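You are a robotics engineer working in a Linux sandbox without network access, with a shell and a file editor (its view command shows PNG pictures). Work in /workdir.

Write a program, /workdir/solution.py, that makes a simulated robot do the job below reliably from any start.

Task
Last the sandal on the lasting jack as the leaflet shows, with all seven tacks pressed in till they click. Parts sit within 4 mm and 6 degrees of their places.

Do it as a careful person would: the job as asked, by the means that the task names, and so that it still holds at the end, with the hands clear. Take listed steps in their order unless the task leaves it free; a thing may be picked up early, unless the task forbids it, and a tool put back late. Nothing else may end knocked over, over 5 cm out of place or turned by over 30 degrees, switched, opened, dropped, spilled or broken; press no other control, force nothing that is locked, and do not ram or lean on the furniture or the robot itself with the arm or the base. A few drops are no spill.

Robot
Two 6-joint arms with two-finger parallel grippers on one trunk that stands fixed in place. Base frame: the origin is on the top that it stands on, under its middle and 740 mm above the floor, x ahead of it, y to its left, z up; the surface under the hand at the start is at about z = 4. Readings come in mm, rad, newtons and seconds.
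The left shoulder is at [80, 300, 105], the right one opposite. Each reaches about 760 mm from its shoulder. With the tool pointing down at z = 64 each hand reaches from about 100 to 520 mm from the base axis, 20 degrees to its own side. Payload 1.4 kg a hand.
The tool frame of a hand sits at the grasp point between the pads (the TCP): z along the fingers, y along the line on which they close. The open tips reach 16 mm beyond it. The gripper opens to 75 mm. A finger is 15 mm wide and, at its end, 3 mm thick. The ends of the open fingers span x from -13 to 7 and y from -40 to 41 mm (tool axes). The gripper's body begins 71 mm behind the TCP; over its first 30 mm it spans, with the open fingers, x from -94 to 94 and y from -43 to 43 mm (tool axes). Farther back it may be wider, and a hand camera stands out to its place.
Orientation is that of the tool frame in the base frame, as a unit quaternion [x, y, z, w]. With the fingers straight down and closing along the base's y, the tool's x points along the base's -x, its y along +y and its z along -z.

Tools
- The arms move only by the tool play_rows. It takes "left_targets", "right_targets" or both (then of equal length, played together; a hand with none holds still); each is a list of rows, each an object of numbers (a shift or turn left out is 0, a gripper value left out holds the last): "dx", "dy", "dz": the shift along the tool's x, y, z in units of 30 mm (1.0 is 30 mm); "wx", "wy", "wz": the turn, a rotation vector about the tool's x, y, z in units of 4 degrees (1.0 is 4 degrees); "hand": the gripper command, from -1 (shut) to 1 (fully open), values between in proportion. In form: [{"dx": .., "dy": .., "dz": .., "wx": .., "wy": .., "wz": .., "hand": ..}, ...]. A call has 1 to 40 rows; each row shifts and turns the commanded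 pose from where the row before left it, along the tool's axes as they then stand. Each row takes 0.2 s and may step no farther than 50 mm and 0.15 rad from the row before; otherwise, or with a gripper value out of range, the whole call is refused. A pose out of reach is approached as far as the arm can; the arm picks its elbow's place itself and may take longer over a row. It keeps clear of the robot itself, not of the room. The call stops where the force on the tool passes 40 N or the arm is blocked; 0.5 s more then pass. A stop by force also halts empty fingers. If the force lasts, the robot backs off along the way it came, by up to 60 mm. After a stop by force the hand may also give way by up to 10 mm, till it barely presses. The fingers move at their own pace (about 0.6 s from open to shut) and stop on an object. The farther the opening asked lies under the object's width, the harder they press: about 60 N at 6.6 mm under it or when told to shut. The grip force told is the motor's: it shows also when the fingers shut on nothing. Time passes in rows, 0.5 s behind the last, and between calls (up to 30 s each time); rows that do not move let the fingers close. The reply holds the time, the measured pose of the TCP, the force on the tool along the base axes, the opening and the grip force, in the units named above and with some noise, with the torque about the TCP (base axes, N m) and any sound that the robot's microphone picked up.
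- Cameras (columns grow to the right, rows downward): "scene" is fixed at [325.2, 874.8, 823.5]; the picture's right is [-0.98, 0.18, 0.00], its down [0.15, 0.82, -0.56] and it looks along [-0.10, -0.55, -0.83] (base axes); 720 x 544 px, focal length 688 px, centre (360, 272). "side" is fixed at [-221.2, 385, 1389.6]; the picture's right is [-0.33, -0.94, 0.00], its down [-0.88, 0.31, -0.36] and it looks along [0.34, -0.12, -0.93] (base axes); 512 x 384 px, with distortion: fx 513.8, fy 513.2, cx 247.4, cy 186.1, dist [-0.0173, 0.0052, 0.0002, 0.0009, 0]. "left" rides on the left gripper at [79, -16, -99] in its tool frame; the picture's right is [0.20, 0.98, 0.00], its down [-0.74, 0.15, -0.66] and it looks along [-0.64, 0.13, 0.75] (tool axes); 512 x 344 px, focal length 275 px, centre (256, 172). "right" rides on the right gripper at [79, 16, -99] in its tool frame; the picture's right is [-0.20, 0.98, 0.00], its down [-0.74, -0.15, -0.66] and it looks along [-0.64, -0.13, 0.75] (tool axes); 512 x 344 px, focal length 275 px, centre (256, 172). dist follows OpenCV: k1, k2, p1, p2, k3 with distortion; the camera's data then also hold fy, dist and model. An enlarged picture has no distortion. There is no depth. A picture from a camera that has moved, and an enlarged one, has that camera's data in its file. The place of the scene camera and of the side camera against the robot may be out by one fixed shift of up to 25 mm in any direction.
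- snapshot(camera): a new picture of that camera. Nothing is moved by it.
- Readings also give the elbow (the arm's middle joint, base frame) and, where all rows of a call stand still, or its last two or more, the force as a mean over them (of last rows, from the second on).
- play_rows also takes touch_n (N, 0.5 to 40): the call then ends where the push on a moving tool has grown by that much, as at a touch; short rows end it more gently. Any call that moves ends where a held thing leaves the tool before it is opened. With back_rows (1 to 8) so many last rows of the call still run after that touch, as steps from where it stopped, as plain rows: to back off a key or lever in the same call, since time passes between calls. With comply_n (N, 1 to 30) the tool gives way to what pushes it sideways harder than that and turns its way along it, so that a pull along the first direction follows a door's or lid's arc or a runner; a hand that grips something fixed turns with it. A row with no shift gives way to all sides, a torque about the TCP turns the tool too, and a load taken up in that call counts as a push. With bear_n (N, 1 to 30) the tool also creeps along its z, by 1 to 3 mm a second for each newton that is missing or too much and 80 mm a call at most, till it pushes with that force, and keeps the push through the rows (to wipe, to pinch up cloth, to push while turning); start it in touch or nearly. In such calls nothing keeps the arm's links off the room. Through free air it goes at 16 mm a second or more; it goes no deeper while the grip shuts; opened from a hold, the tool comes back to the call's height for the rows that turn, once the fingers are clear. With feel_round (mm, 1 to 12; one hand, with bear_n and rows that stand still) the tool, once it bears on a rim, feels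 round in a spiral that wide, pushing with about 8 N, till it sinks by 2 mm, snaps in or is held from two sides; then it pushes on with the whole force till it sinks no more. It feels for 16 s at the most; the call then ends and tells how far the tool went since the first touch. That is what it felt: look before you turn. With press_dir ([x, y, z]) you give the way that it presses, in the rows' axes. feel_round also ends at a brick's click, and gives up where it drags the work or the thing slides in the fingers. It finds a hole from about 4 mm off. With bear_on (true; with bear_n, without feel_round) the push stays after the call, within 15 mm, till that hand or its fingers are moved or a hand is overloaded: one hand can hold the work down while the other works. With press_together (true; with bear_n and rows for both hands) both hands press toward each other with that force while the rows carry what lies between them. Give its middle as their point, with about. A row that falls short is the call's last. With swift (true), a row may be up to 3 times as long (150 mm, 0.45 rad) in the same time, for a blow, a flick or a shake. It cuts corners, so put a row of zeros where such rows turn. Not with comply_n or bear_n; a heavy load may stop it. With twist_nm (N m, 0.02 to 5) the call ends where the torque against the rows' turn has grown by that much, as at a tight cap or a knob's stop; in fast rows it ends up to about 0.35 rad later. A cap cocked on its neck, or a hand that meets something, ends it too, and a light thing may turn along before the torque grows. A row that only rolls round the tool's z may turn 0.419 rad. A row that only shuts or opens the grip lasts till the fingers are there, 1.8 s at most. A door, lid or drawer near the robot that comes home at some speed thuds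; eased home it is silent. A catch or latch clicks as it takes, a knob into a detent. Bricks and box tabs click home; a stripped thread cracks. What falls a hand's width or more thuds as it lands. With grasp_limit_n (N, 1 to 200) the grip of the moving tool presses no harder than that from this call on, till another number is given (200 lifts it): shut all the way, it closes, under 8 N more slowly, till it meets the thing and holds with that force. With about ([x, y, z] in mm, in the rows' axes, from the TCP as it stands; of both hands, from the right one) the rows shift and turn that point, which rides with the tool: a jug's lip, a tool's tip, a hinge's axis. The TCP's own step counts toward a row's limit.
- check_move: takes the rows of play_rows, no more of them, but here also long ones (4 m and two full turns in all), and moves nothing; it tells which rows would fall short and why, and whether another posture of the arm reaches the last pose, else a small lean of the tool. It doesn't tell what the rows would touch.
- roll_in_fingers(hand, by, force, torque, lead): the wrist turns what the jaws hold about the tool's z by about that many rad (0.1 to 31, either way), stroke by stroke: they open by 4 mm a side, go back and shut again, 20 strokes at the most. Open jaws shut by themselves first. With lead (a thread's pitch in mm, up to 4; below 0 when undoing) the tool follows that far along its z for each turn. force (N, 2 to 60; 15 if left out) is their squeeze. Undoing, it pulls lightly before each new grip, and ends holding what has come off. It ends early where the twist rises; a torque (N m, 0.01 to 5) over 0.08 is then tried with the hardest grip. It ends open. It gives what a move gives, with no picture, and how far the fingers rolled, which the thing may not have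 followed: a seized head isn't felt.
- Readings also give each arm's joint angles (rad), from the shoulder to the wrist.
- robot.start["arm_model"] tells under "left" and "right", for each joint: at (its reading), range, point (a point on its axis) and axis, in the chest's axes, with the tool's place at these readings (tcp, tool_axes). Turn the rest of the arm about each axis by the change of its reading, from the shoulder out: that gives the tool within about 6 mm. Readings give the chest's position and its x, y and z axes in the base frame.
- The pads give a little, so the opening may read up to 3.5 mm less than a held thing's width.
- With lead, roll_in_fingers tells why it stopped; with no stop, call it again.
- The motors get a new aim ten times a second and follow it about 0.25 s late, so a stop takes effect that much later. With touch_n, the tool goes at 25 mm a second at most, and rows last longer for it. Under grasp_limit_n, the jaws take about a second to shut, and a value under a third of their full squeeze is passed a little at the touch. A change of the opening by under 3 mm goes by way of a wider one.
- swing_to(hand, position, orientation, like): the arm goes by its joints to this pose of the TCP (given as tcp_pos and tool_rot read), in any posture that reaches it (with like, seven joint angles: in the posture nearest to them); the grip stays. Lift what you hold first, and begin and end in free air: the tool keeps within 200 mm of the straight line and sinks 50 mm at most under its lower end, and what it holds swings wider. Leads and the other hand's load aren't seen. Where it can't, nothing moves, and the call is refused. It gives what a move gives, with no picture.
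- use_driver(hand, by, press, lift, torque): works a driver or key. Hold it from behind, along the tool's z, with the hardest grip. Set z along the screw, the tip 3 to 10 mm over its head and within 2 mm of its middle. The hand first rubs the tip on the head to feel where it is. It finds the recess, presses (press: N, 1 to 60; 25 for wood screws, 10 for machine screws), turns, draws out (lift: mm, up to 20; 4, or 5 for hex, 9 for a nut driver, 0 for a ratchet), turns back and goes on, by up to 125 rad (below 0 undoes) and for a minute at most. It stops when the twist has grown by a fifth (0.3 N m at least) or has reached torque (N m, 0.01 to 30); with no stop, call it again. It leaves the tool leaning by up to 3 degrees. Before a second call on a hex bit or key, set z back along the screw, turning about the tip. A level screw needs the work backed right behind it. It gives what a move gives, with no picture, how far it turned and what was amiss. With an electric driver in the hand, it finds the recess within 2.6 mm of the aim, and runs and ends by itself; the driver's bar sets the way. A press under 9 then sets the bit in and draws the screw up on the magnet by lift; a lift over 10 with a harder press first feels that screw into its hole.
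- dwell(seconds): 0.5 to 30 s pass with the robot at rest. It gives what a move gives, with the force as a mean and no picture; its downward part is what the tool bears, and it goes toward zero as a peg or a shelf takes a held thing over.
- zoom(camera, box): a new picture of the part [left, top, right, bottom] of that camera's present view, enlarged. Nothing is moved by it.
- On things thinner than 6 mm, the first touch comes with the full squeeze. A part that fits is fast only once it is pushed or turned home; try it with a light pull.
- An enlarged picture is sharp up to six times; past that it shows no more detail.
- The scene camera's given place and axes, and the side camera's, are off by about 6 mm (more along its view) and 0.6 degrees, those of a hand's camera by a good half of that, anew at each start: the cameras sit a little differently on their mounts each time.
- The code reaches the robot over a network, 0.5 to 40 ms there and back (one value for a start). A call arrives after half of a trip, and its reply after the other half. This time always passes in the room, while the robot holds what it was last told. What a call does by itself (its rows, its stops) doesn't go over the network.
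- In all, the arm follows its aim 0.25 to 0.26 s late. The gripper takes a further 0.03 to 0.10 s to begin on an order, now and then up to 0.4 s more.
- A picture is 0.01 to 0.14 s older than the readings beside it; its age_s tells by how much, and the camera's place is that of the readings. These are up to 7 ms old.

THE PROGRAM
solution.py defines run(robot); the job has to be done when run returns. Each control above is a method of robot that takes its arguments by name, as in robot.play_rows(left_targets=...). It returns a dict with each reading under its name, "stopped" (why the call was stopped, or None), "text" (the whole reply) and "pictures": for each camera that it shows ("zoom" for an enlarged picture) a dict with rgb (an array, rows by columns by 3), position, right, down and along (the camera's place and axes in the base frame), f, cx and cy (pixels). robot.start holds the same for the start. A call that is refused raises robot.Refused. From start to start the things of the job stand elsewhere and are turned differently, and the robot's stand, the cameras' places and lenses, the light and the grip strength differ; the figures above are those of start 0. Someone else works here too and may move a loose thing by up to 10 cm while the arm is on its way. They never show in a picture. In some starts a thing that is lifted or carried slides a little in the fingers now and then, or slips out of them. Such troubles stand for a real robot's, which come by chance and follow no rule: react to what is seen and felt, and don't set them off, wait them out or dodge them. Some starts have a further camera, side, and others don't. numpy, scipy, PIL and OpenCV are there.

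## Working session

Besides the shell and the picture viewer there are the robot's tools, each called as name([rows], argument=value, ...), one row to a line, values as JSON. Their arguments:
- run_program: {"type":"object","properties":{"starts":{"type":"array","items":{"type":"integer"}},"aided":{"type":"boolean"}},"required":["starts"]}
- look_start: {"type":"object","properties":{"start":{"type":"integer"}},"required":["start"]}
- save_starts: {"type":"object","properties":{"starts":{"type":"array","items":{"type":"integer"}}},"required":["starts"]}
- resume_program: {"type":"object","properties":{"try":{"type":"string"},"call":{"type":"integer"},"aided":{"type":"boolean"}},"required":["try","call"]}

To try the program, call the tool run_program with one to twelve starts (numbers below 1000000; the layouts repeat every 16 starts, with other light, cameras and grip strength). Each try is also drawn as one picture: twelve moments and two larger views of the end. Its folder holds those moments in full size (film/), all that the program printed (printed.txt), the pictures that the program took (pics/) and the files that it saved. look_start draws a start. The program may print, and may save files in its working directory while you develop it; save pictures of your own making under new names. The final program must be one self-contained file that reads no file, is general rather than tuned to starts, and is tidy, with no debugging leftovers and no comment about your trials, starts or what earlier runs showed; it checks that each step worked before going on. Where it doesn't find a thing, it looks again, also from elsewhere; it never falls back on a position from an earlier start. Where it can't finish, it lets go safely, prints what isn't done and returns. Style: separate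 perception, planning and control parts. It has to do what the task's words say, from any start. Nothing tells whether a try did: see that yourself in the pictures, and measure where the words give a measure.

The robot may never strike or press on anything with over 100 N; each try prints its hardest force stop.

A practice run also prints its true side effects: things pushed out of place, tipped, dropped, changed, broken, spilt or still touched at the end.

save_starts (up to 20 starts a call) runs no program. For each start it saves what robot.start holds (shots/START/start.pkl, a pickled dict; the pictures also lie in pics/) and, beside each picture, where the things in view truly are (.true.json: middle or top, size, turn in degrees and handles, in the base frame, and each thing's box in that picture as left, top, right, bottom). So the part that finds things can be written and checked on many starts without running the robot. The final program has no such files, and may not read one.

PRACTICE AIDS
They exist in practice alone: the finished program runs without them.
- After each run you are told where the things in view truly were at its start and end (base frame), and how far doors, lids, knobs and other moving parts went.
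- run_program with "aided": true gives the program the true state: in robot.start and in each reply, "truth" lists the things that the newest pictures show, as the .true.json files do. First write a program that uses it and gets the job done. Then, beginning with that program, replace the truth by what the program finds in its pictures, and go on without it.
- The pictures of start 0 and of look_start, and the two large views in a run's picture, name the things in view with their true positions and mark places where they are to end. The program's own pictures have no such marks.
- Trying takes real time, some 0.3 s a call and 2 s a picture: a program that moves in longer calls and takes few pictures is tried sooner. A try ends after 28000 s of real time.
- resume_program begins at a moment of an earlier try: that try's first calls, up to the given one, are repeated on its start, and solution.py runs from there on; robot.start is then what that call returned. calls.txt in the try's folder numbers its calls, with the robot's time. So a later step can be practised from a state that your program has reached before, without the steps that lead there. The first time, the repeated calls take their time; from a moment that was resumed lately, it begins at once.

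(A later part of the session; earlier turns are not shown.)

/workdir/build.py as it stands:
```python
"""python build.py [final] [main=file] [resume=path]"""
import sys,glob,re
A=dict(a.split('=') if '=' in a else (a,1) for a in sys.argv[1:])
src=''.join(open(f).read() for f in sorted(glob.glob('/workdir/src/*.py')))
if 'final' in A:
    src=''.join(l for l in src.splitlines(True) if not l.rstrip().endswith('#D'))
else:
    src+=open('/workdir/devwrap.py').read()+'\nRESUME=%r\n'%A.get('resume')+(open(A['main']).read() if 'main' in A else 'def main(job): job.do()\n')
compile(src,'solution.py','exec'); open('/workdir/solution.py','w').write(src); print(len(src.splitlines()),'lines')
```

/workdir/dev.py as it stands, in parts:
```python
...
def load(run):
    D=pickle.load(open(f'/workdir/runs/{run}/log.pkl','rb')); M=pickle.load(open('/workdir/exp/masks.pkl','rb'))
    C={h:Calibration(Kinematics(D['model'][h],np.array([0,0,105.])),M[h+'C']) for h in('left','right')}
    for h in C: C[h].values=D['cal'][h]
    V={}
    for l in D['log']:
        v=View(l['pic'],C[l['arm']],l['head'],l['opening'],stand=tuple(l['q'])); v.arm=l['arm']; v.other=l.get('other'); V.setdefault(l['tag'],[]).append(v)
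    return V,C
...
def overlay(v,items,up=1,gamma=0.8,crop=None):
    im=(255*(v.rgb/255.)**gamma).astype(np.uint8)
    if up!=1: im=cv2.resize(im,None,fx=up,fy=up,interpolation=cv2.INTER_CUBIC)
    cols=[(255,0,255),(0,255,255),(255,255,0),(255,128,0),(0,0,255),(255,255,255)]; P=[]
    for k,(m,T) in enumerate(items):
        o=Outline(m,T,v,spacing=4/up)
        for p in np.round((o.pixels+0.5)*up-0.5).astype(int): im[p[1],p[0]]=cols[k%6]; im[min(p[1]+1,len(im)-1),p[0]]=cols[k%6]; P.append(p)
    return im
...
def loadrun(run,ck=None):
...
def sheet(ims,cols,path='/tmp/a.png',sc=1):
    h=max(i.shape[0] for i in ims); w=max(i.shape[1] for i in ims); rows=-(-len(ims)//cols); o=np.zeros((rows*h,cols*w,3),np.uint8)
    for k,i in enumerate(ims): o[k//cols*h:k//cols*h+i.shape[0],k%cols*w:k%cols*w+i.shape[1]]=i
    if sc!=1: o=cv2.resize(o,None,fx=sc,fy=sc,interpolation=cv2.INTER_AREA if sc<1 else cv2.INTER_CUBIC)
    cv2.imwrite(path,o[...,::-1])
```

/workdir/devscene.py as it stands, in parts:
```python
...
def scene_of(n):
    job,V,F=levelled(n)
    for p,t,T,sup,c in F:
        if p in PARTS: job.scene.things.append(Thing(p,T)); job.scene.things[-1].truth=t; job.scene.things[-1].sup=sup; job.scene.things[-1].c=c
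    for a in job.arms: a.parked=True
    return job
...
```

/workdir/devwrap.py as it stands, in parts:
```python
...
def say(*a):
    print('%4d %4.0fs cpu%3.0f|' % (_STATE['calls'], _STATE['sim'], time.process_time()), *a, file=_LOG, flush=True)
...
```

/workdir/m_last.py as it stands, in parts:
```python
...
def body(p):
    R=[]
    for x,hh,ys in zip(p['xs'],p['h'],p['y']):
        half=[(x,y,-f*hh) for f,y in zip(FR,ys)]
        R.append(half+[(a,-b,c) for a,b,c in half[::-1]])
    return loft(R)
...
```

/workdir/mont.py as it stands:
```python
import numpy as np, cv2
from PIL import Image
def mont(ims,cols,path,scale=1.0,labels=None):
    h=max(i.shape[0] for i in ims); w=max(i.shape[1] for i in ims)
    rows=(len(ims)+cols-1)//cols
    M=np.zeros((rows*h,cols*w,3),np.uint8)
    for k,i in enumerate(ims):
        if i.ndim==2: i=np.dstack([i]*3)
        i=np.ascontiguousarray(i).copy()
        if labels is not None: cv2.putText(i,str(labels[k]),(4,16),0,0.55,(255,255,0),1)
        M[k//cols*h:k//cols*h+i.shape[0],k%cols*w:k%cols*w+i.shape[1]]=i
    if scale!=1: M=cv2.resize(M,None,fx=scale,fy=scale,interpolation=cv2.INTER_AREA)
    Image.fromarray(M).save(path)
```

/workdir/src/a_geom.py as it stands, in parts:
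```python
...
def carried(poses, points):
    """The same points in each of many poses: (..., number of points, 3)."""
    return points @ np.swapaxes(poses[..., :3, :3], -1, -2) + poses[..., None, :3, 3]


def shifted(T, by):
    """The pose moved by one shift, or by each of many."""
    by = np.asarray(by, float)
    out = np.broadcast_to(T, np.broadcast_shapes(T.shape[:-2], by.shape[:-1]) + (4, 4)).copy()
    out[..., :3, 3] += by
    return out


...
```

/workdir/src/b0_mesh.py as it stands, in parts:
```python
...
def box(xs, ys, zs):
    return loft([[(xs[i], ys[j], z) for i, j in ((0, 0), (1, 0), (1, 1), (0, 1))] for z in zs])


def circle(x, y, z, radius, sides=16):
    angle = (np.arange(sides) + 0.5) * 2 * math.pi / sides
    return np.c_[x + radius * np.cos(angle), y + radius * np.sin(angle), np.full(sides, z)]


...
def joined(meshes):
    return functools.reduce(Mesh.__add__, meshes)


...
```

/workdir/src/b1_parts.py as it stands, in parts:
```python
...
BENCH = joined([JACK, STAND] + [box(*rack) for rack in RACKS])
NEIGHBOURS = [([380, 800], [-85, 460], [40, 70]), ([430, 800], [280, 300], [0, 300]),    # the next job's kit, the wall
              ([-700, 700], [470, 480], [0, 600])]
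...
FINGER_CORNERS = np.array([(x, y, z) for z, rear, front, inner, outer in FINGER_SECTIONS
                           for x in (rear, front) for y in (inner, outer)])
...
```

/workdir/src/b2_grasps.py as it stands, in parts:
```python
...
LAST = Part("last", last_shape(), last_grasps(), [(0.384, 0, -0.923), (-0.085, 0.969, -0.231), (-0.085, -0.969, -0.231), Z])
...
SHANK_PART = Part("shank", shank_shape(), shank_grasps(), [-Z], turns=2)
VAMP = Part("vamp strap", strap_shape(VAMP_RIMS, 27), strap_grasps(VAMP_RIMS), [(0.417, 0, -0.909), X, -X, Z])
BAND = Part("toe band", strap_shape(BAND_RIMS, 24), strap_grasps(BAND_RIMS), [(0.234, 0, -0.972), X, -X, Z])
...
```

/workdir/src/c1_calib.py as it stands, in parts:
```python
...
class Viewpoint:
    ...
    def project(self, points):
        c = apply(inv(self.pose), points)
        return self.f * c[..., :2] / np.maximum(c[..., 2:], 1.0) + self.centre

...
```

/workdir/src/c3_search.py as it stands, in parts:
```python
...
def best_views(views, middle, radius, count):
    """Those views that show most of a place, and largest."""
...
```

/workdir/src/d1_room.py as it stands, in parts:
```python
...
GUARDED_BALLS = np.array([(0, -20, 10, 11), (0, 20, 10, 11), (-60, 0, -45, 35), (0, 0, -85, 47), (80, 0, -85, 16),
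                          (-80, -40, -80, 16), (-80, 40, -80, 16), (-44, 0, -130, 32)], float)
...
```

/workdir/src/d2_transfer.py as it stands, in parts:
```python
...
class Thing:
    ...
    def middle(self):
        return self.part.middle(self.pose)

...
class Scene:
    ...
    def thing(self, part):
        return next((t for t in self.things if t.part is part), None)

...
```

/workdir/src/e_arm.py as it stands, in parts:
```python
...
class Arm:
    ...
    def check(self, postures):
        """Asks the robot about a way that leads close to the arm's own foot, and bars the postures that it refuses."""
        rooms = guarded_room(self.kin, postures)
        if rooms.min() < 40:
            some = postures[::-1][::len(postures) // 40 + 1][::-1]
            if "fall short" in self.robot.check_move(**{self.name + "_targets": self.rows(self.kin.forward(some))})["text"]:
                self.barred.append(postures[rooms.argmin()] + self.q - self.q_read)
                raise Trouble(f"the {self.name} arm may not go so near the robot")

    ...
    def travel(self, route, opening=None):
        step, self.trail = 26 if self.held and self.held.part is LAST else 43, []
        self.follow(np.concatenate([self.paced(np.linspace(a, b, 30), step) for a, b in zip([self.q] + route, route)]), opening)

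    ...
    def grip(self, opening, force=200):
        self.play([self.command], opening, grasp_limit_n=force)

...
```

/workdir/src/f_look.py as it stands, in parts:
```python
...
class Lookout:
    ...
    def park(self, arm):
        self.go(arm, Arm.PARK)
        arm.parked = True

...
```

run_program(starts=[15])

```text
start 15: the program ran to its end; ended at 20 s after 705 calls; force stops 0; side effects: none; picture: runs/037_start15/film.png
truly, at the start (base frame, mm): flat-soled last middle [509.0, 267.0, 29.0], turned -90.0 degrees; punched insole middle [410.0, -148.0, 15.0], turned -91.0 degrees; short shank middle [394.0, -156.0, 18.0], turned 171.0 degrees; pink vamp strap middle [138.0, -115.0, 12.0], turned -54.0 degrees; glitter toe band middle [424.0, -325.0, 16.0], turned -119.0 degrees; gold heel piece middle [159.0, 299.0, 14.0], turned -114.0 degrees; lasting tack middle [287.0, 129.0, 6.0], turned -139.0 degrees; lasting tack middle [281.0, -158.0, 6.0], turned 32.0 degrees; lasting tack middle [460.0, 88.0, 6.0], turned -164.0 degrees; lasting tack middle [397.0, 54.0, 6.0], turned -7.0 degrees; lasting tack middle [370.0, -10.0, 6.0], turned 81.0 degrees; lasting tack middle [465.0, 55.0, 6.0], turned 101.0 degrees; lasting tack middle [403.0, 95.0, 6.0], turned 23.0 degrees; jewel stud middle [438.0, -394.0, 22.0], turned 0.0 degrees; bent shank middle [258.0, -372.0, 35.0], turned 0.0 degrees; tall silver strap middle [470.0, -462.0, 34.0], turned 0.0 degrees
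truly, at the end (base frame, mm): flat-soled last middle [509.0, 267.0, 29.0], turned -90.0 degrees; punched insole middle [410.0, -148.0, 15.0], turned -91.0 degrees; short shank middle [394.0, -156.0, 18.0], turned 171.0 degrees; pink vamp strap middle [138.0, -115.0, 12.0], turned -54.0 degrees; glitter toe band middle [424.0, -325.0, 16.0], turned -119.0 degrees; gold heel piece middle [159.0, 299.0, 14.0], turned -114.0 degrees; lasting tack middle [287.0, 129.0, 6.0], turned -139.0 degrees; lasting tack middle [281.0, -158.0, 6.0], turned 32.0 degrees; lasting tack middle [460.0, 88.0, 6.0], turned -164.0 degrees; lasting tack middle [397.0, 54.0, 6.0], turned -7.0 degrees; lasting tack middle [370.0, -10.0, 6.0], turned 81.0 degrees; lasting tack middle [465.0, 55.0, 6.0], turned 101.0 degrees; lasting tack middle [403.0, 95.0, 6.0], turned 23.0 degrees; green hose plug middle [538.0, 610.0, 8.0], turned -90.0 degrees; lasting leaflet middle [643.0, -30.0, 133.0], turned -90.0 degrees; bent shank middle [258.0, -372.0, 35.0], turned 0.0 degrees
```

```bash
cd /workdir && python - <<'E'
from dev import *
R,Q=pickle.load(open('runs/037_start15/cm.pkl','rb'))
import re
print(collections.Counter(re.sub(r'[-\d.]+','#',r[3])[:260] for r in R).most_common(6))
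job,_=loadrun(15); L,Rt=job.arms
T=np.array([r[1] for r in R]); bad=np.array(['fall short' in r[3] for r in R])
def off_rod(balls,a,b):
    share = np.clip(((balls - a) * (b - a)).sum(-1) / ((b - a) ** 2).sum(-1), 0, 1)
    return np.linalg.norm(balls - a - share[..., None] * (b - a), axis=-1)
foot=L.kin.base*[1,1,0]; B=carried(T,GUARDED_BALLS[:,:3])
g=(np.min([off_rod(B,foot,foot+105*Z)-57,off_rod(B,foot-68*Y,foot+68*Y)-59],0)-GUARDED_BALLS[:,3]).min(-1)
for lo in range(-70,70,10): k=(g>=lo)&(g<lo+10); print(lo,k.sum(),bad[k].mean().round(2) if k.any() else '')
E
```

```text
[('every row is in reach', 221), ('right hand would fall short: row #, # (row #: the arm would meet the other arm; short by # mm and # rad; no clear posture reaches the last pose from here)', 115), ("right hand would fall short: row # (row #: the arm would meet the robot's body; short by # mm and # rad; no clear posture reaches the last pose from here)", 71), ("right hand would fall short: row # (row #: the arm would meet the robot's body; short by # mm and # rad; no clear posture reaches the last pose from here; it does with the tool turned by [#, #, #] rad about the base axes)", 65), ('right hand would fall short: row #, # (row #: joint # at its end (# is at the shoulder); short by # mm and # rad; no clear posture reaches the last pose from here)', 41), ('right hand would fall short: row #, # (row #: joint # at its end (# is at the shoulder); short by # mm and # rad; no clear posture reaches the last pose from here; it does with the tool turned by [#, #, #] rad about the base axes)', 33)]
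-70 26 1.0
-60 44 1.0
-50 54 1.0
-40 64 1.0
-30 63 0.95
-20 51 0.96
-10 70 0.8
0 70 0.53
10 60 0.48
20 55 0.31
30 55 0.25
40 34 0.21
50 23 0.22
60 16 0.31
```

```bash
cd /workdir && python - <<'E'
from dev import *
R,Q=pickle.load(open('runs/037_start15/cm.pkl','rb'))
import re
job,_=loadrun(15); L,Rt=job.arms
T=np.array([r[1] for r in R])
def kind(t):
    if 'fall short' not in t: return 'ok'
    first='row 1' in t
    return ('1' if first else '2')+('body' if "robot's body" in t else 'arm' if 'other arm' in t else 'joint')
K=np.array([kind(r[3]) for r in R]); print(collections.Counter(K))
def off_rod(balls,a,b):
    share = np.clip(((balls - a) * (b - a)).sum(-1) / ((b - a) ** 2).sum(-1), 0, 1)
    return np.linalg.norm(balls - a - share[..., None] * (b - a), axis=-1)
foot=L.kin.base*[1,1,0]; B=carried(T,GUARDED_BALLS[:,:3])
g=(np.min([off_rod(B,foot,foot+105*Z)-57,off_rod(B,foot-68*Y,foot+68*Y)-59],0)-GUARDED_BALLS[:,3]).min(-1)
for lo in range(-40,70,10): k=(g>=lo)&(g<lo+10); print(lo,dict(collections.Counter(K[k].tolist())))
tip=T[:,:3,3]+14*T[:,:3,2]; im=np.full((600,500,3),255,np.uint8)
for p,k in zip(tip,K):
    if k[0]!='1': cv2.circle(im,(int((p[0]-30)*3),int((325-p[1])*3)),4,{'ok':(0,160,0),'2body':(255,0,0),'2arm':(0,0,255),'2joint':(150,150,150)}[k],-1)
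cv2.circle(im,(150,75),126,(0,0,0),1); cv2.rectangle(im,(36,0),(264,381),(0,0,0),1)
for p in((58,138),(128,265),(113,235),(140,301)): cv2.circle(im,(int((p[0]-30)*3),int((325-p[1])*3)),18,(0,0,0),2)
sheet([im],1)
print([r[3] for r,k,x in zip(R,K,g) if k=='2body' and x>10][:2])
E
```

```text
Counter({np.str_('ok'): 221, np.str_('1joint'): 149, np.str_('2body'): 139, np.str_('1arm'): 129, np.str_('2arm'): 46, np.str_('1body'): 16})
-40 {'1joint': 16, '1arm': 15, '1body': 4, '2arm': 14, '2body': 15}
-30 {'1joint': 21, '2body': 20, '2arm': 8, '1arm': 11, 'ok': 3}
-20 {'2body': 22, '1joint': 17, '2arm': 5, '1arm': 5, 'ok': 2}
-10 {'2body': 24, 'ok': 14, '1joint': 19, '2arm': 11, '1arm': 2}
0 {'1arm': 1, 'ok': 33, '1joint': 13, '2body': 22, '2arm': 1}
10 {'2body': 9, '1joint': 18, 'ok': 31, '1body': 2}
20 {'ok': 38, '1joint': 7, '2body': 5, '1body': 5}
30 {'ok': 41, '1joint': 12, '1body': 1, '2body': 1}
40 {'2body': 1, 'ok': 27, '1joint': 6}
50 {'ok': 18, '1joint': 5}
60 {'ok': 11, '1joint': 5}
["right hand would fall short: row 2 (row 2: the arm would meet the robot's body; short by 9.0 mm and 0.0 rad; no clear posture reaches the last pose from here; it does with the tool turned by [-0.244, -0.07, 0.07] rad about the base axes)", "right hand would fall short: row 2 (row 2: the arm would meet the robot's body; short by 23.0 mm and 0.0 rad; no clear posture reaches the last pose from here; it does with the tool turned by [-0.14, -0.087, -0.192] rad about the base axes)"]
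```

View /tmp/a.png

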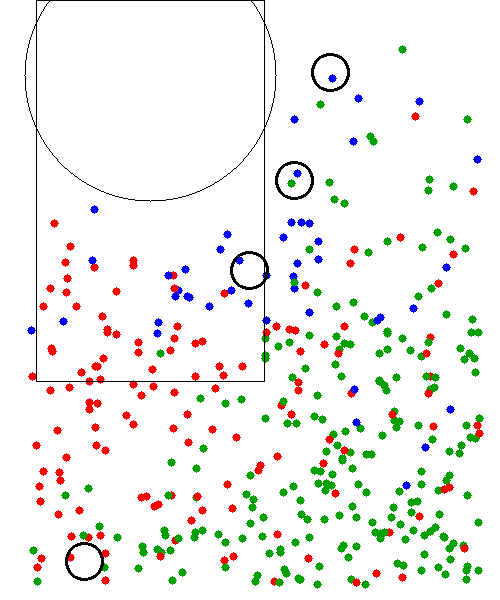

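```bash
cd /workdir && ls runs/*/cm*.pkl runs/*/*.pkl | grep -v "views\|servo\|log.pkl" ; python - <<'E'
from dev import *
R,Q=pickle.load(open('runs/037_start15/cm.pkl','rb'))
import re
job,_=loadrun(15); L,Rt=job.arms
def kind(t):
    if 'fall short' not in t: return 'ok'
    first='row 1' in t
    return ('1' if first else '2')+('body' if "robot's body" in t else 'arm' if 'other arm' in t else 'joint')
R=[r for r in R if kind(r[3]) in('ok','2body','2arm')]
T=np.array([r[1] for r in R]); K=np.array([kind(r[3]) for r in R]); sh=np.array([float((re.findall(r'short by ([\d.]+) mm',r[3]) or [0])[0]) for r in R])
def off_rod(balls,a,b):
    share = np.clip(((balls - a) * (b - a)).sum(-1) / ((b - a) ** 2).sum(-1), 0, 1)
    return np.linalg.norm(balls - a - share[..., None] * (b - a), axis=-1)
foot=np.array([80,300,0.])
ok=K=='ok'; body=K=='2body'; Tc=np.r_[T[ok|body],shifted(T[body],sh[body,None]*Z)]; lab=np.r_[np.where(ok[ok|body],1,-1),np.zeros(body.sum())]
H0=np.array([(0,20,10,11),(-10,20,-20,14),(-60,0,-45,35),(0,0,-85,47),(80,0,-85,16),(-80,40,-80,16),(-44,0,-130,32)],float)
def room(x,T,parts=False):
    H=x[6:].reshape(-1,4); H=np.r_[H,H*[1,-1,1,1]]; B=carried(T,H[:,:3])
    r=np.stack([off_rod(B,foot-x[0]*Y+x[1]*Z,foot+x[0]*Y+x[1]*Z)-x[2],off_rod(B,x[3]*Z,(x[4])*Z)-x[5]])-H[:,3]
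    return r.min(-1) if parts else r.min((0,-1))
x0=np.r_[68,0,59,0,100,70,H0.ravel()]
def f(x):
    r=room(x,Tc); return np.r_[np.where(lab==0,r*0.6,np.minimum(lab*r-1.5,0)),(x-x0)*0.06]
best=None;rng=np.random.default_rng(0)
for k in range(8):
    s=least_squares(f,x0+(k>0)*rng.normal(size=len(x0))*8,loss='soft_l1',f_scale=2)
    if best is None or s.cost<best.cost: best=s
x=best.x; r=room(x,Tc); print(best.cost,x[:6].round(),x[6:].reshape(-1,4).round()); print('err',(np.sign(r)!=lab)[lab!=0].mean(),np.percentile(r[lab==0],[5,25,50,75,95]), np.sort(r[lab==1])[:8])
print(collections.Counter(room(x,Tc[lab==0],True).argmin(0).tolist()))
E
```

```text
runs/005_start22/sfm.pkl
runs/005_start6/sfm.pkl
runs/011_start2/truth.pkl
runs/012_start0/truth.pkl
runs/012_start1/truth.pkl
runs/012_start10/truth.pkl
runs/012_start11/truth.pkl
runs/012_start12/truth.pkl
runs/012_start3/truth.pkl
runs/012_start4/truth.pkl
runs/012_start5/truth.pkl
runs/012_start6/truth.pkl
runs/012_start7/truth.pkl
runs/012_start8/truth.pkl
runs/012_start9/truth.pkl
runs/013_start13/truth.pkl
runs/013_start14/truth.pkl
runs/013_start15/truth.pkl
runs/021_start2/steps.pkl
runs/032_start2/chk.pkl
runs/033_start2/chk.pkl
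runs/037_start15/cm.pkl
runs/037_start15/cm.pkl
1098.93250880817 [ 95.  36.  19.  -4. 118.  58.] [[   6.   40.   22.    7.]
 [  -8.   32.  -18.    8.]
 [ -54.   48.  -52.   27.]
 [  -4.   29.  -17.   29.]
 [  51.   15.  -83.   19.]
 [ -80.   22.  -35.   10.]
 [ -43.    0. -133.   16.]]
err 0.1 [-5.74 -2.55  0.61  5.41 20.67] [-14.57 -10.86  -7.94  -6.51  -6.38  -5.57  -5.55  -4.61]
Counter({0: 119, 1: 20})
```

```bash
cd /workdir && cp runs/037_start15/cm.pkl /workdir/cm15.pkl && cat > exp/m6.py <<'E'
import re
def main(job):
    R,_=pickle.load(open('/workdir/cm15.pkl','rb'))
    R=[r for r in R if "robot's body" in r[3] and 'row 1' not in r[3]][:40]
    for arm in job.arms:
        arm.travel([arm.q - [0, 0.27, 0, 0, 0, 0]])
    for arm in job.arms: job.park(arm)
    arm=job.arms[1]
    def ask(T,hand=None,one=False):
        rows=arm.rows([T] if one else [shifted(T,120*Z),T])
        if hand is not None: rows[0]['hand']=hand
        t=job.robot.check_move(right_targets=rows)['text']
        return ('X' if 'no clear posture' in t else 'o')+(re.findall(r'short by ([\d]+)',t) or [''])[0]
    say([ask(r[1],None,True) for r in R])
    arm.travel([np.array([0.9,0.0,1.5,1.0,1.57,0])])
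    say([ask(r[1]) for r in R]); say([ask(r[1],-0.6) for r in R])
    arm.grip(15); say([ask(r[1]) for r in R])
E
python build.py main=exp/m6.py
```

```text
3153 lines
```

run_program(starts=[15])

```text
start 15: the program ran to its end; ended at 14 s after 166 calls; force stops 0; side effects: none; picture: runs/038_start15/film.png
truly, at the start (base frame, mm): flat-soled last middle [509.0, 267.0, 29.0], turned -90.0 degrees; punched insole middle [410.0, -148.0, 15.0], turned -91.0 degrees; short shank middle [394.0, -156.0, 18.0], turned 171.0 degrees; pink vamp strap middle [138.0, -115.0, 12.0], turned -54.0 degrees; glitter toe band middle [424.0, -325.0, 16.0], turned -119.0 degrees; gold heel piece middle [159.0, 299.0, 14.0], turned -114.0 degrees; lasting tack middle [287.0, 129.0, 6.0], turned -139.0 degrees; lasting tack middle [281.0, -158.0, 6.0], turned 32.0 degrees; lasting tack middle [460.0, 88.0, 6.0], turned -164.0 degrees; lasting tack middle [397.0, 54.0, 6.0], turned -7.0 degrees; lasting tack middle [370.0, -10.0, 6.0], turned 81.0 degrees; lasting tack middle [465.0, 55.0, 6.0], turned 101.0 degrees; lasting tack middle [403.0, 95.0, 6.0], turned 23.0 degrees; jewel stud middle [438.0, -394.0, 22.0], turned 0.0 degrees; bent shank middle [258.0, -372.0, 35.0], turned 0.0 degrees; tall silver strap middle [470.0, -462.0, 34.0], turned 0.0 degrees
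truly, at the end (base frame, mm): flat-soled last middle [509.0, 267.0, 29.0], turned -90.0 degrees; punched insole middle [410.0, -148.0, 15.0], turned -91.0 degrees; short shank middle [394.0, -156.0, 18.0], turned 171.0 degrees; pink vamp strap middle [138.0, -115.0, 12.0], turned -54.0 degrees; glitter toe band middle [424.0, -325.0, 16.0], turned -119.0 degrees; gold heel piece middle [159.0, 299.0, 14.0], turned -114.0 degrees; lasting tack middle [287.0, 129.0, 6.0], turned -139.0 degrees; lasting tack middle [281.0, -158.0, 6.0], turned 32.0 degrees; lasting tack middle [460.0, 88.0, 6.0], turned -164.0 degrees; lasting tack middle [397.0, 54.0, 6.0], turned -7.0 degrees; lasting tack middle [370.0, -10.0, 6.0], turned 81.0 degrees; lasting tack middle [465.0, 55.0, 6.0], turned 101.0 degrees; lasting tack middle [403.0, 95.0, 6.0], turned 23.0 degrees; green hose plug middle [538.0, 610.0, 8.0], turned -90.0 degrees; lasting leaflet middle [643.0, -30.0, 133.0], turned -90.0 degrees; bent shank middle [258.0, -372.0, 35.0], turned 0.0 degrees
```

```bash
cd /workdir && W=400 ./lg "" 8 | tr -d "',"
```

```text
/workdir/runs/038_start15
 44 8s| [X38 X391 X566 X16 X97 X19 X155 X500 X136 X25 X33 X10 X27 X227 X150 X7 X181 X432 X49 X130 X65 X13 X132 X390 X408 X95 X28 X457 X214 X27 X232 X3 X15 X456 X453 X468 X65 X174 X81 X364]
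 85 12s| [X51 X114 X74 X9 X25 X37 X25 X70 X35 X9 X27 X12 X32 X61 X22 X9 X64 X29 X43 X25 X65 X45 X22 X13 X24 X13 X11 X20 X69 X40 X79 X11 X24 X21 X60 X28 X80 X61 X25 X11]
 125 12s| [X51 X114 X74 X9 X25 X37 X25 X70 X35 X9 X27 X12 X32 X61 X22 X9 X64 X29 X43 X25 X65 X45 X22 X13 X24 X13 X11 X20 X69 X40 X79 X11 X24 X21 X60 X28 X80 X61 X25 X11]
 166 13s| [X25 X114 X54 X9 X25 X46 X25 X55 X46 X25 X54 X19 o X59 o o X42 X14 X22 X30 X65 o o o o X13 X38 X35 X53 X46 X51 o X15 X44 X40 X42 X63 X44 X25 o]
 166 13s| CHECKPOINT end
 166 13s| real 29.78908896446228
```

```bash
cd /workdir && python - <<'E'
from dev import *
R,Q=pickle.load(open('cm15.pkl','rb'))
import re
job,_=loadrun(15); L,Rt=job.arms
def kind(t):
    if 'fall short' not in t: return 'ok'
    return ('1' if 'row 1' in t else '2')+('body' if "robot's body" in t else 'arm' if 'other arm' in t else 'joint')
R=[r for r in R if kind(r[3]) in('ok','2body')]
T=np.array([r[1] for r in R]); K=np.array([kind(r[3]) for r in R]); ok=K=='ok'
def dbox(P,lo,hi): return np.linalg.norm(np.maximum(np.maximum(lo-P,P-hi),0),axis=-1)
def dcyl(P,c,r,h): return np.hypot(np.maximum(np.linalg.norm(P[...,:2]-c,axis=-1)-r,0),np.maximum(P[...,2]-h,0))
F=np.r_[FINGER_CORNERS+[0,37.5,0]]; F=np.r_[F,F*[1,-1,1]]
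PF=carried(T,F); PB=carried(T,Rt.balls[:,:3]); rb=Rt.balls[:,3]
def d(fn): return np.minimum(fn(PF).min(1),(fn(PB)-rb).min(1))
def split(v,m):
    ts=np.arange(-10,80,1.); e=[((v[m]>t)!=ok[m]).mean() for t in ts]; return ts[np.argmin(e)],round(min(e),3)
tr=d(lambda P:dcyl(P,[0,0],54,100))
for h in (4,20,30,40,50,60,70):
    pl=d(lambda P:dbox(P,[42,198,-1],[118,402,h])); print(h,split(pl,tr>45))
pl=d(lambda P:dbox(P,[42,198,-1],[118,402,20]))
for h in (40,70,100,130,400): print('trunk',h,split(d(lambda P:dcyl(P,[0,0],54,h)),pl>40))
for h in (40,70,100,130,400): print('trunkbox',h,split(d(lambda P:dbox(P,[-54,-54,0],[54,54,h])),pl>40))
print(np.sort(pl[ok])[:25].round(), np.sort(pl[~ok&(tr>45)])[-25:].round())
E
```

```text
4 (np.float64(16.0), np.float64(0.173))
20 (np.float64(17.0), np.float64(0.153))
30 (np.float64(10.0), np.float64(0.128))
40 (np.float64(1.0), np.float64(0.102))
50 (np.float64(0.0), np.float64(0.071))
60 (np.float64(0.0), np.float64(0.077))
70 (np.float64(0.0), np.float64(0.071))
trunk 40 (np.float64(4.0), np.float64(0.014))
trunk 70 (np.float64(-2.0), np.float64(0.027))
trunk 100 (np.float64(-7.0), np.float64(0.055))
trunk 130 (np.float64(-10.0), np.float64(0.055))
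trunk 400 (np.float64(-10.0), np.float64(0.068))
trunkbox 40 (np.float64(-3.0), np.float64(0.027))
trunkbox 70 (np.float64(-10.0), np.float64(0.027))
trunkbox 100 (np.float64(-10.0), np.float64(0.041))
trunkbox 130 (np.float64(-10.0), np.float64(0.068))
trunkbox 400 (np.float64(-10.0), np.float64(0.082))
[ 0.  0.  0.  0.  3.  4.  4.  5.  5.  6.  8.  8.  8.  9.  9.  9. 10. 10. 11. 11. 11. 11. 12. 12. 13.] [ 9. 10. 10. 11. 12. 12. 13. 15. 15. 15. 16. 17. 17. 17. 17. 18. 18. 19. 20. 21. 21. 22. 23. 24. 29.]
```

```bash
cd /workdir && python - <<'E'
from dev import *
R,Q=pickle.load(open('cm15.pkl','rb'))
job,_=loadrun(15); L,Rt=job.arms
def kind(t):
    if 'fall short' not in t: return 'ok'
    return ('1' if 'row 1' in t else '2')+('body' if "robot's body" in t else 'arm' if 'other arm' in t else 'joint')
R0=R; R=[r for r in R if kind(r[3]) in('ok','2body','2arm')]
T=np.array([r[1] for r in R]); K=np.array([kind(r[3]) for r in R]); ok=K=='ok'
def dcyl(P,c,r,h): return np.hypot(np.maximum(np.linalg.norm(P[...,:2]-c,axis=-1)-r,0),np.maximum(P[...,2]-h,0))
def off_rod(balls,a,b):
    share = np.clip(((balls - a) * (b - a)).sum(-1) / ((b - a) ** 2).sum(-1), 0, 1)
    return np.linalg.norm(balls - a - share[..., None] * (b - a), axis=-1)
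tr=(dcyl(carried(T,np.r_[Rt.balls[:,:3],[[0,40,16],[0,-40,16]]]),[0,0],54,50)).min(1)
m=(tr>35)&(K!='2arm'); T=T[m]; ok=ok[m]; print(len(T),ok.sum())
foot=np.array([80,300,0.])
def room(x,T):
    r=[]
    for s in (1,-1):
        a,b=x[3:6]*[1,s,1],x[6:9]*[1,s,1]; P=carried(T,a+np.linspace(0,1,6)[:,None]*(b-a))
        r.append(off_rod(P,foot-x[0]*Y+x[1]*Z,foot+x[0]*Y+x[1]*Z).min(1)-x[2])
        a,b=x[9:12]*[1,s,1],x[12:15]*[1,s,1]; P=carried(T,a+np.linspace(0,1,6)[:,None]*(b-a))
        r.append(off_rod(P,foot-x[0]*Y+x[1]*Z,foot+x[0]*Y+x[1]*Z).min(1)-x[15])
    return np.min(r,0)
x0=np.array([68,15,60,0,40,5,-30,45,-40,-70,30,-70,60,10,-90,70.])
lab=np.where(ok,1,-1); rng=np.random.default_rng(0); best=None
for k in range(25):
    s=least_squares(lambda x:np.r_[np.minimum(lab*room(x,T)-1.5,0),(x-x0)*0.03],x0+rng.normal(size=16)*10,loss='soft_l1',f_scale=2)
    if best is None or s.cost<best.cost: best=s
r=room(best.x,T); print(best.cost,best.x.round(),(np.sign(r)!=lab).mean(),np.sort(r[ok])[:6],np.sort(r[~ok])[-6:])
E
```

```text
338 216
465.29550409938827 [  91.   27.   44.   -8.   33.    0.   -4.   43.  -53.  -74.   50.  -71.   68.   12. -121.   69.] 0.10650887573964497 [-10.47  -6.64  -6.39  -5.65  -4.82  -3.98] [12.16 13.54 21.49 21.78 23.73 26.77]
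```

```bash
cd /workdir && python - <<'E'
from devscene import *
ims=[]
for n,part in ((1,VAMP),(15,BAND),(7,LAST),(8,SHANK_PART)):
    job=scene_of(n); s=job.scene; t=s.thing(part)
    for v in best_views(job.views,t.middle,40,2):
        im=overlay(v,[(BENCH,s.jack)]+([(joined([box(*b) for b in NEIGHBOURS[:1]]),s.jack)] if n in(1,15) else []),up=2,gamma=0.7)
        c=np.clip((v.project(t.middle[None])[0]*2).astype(int),[200,150],[1024-200,688-150]); ims.append(im[c[1]-150:c[1]+150,c[0]-200:c[0]+200])
sheet(ims,4)
E
```

```text
(no output)
```

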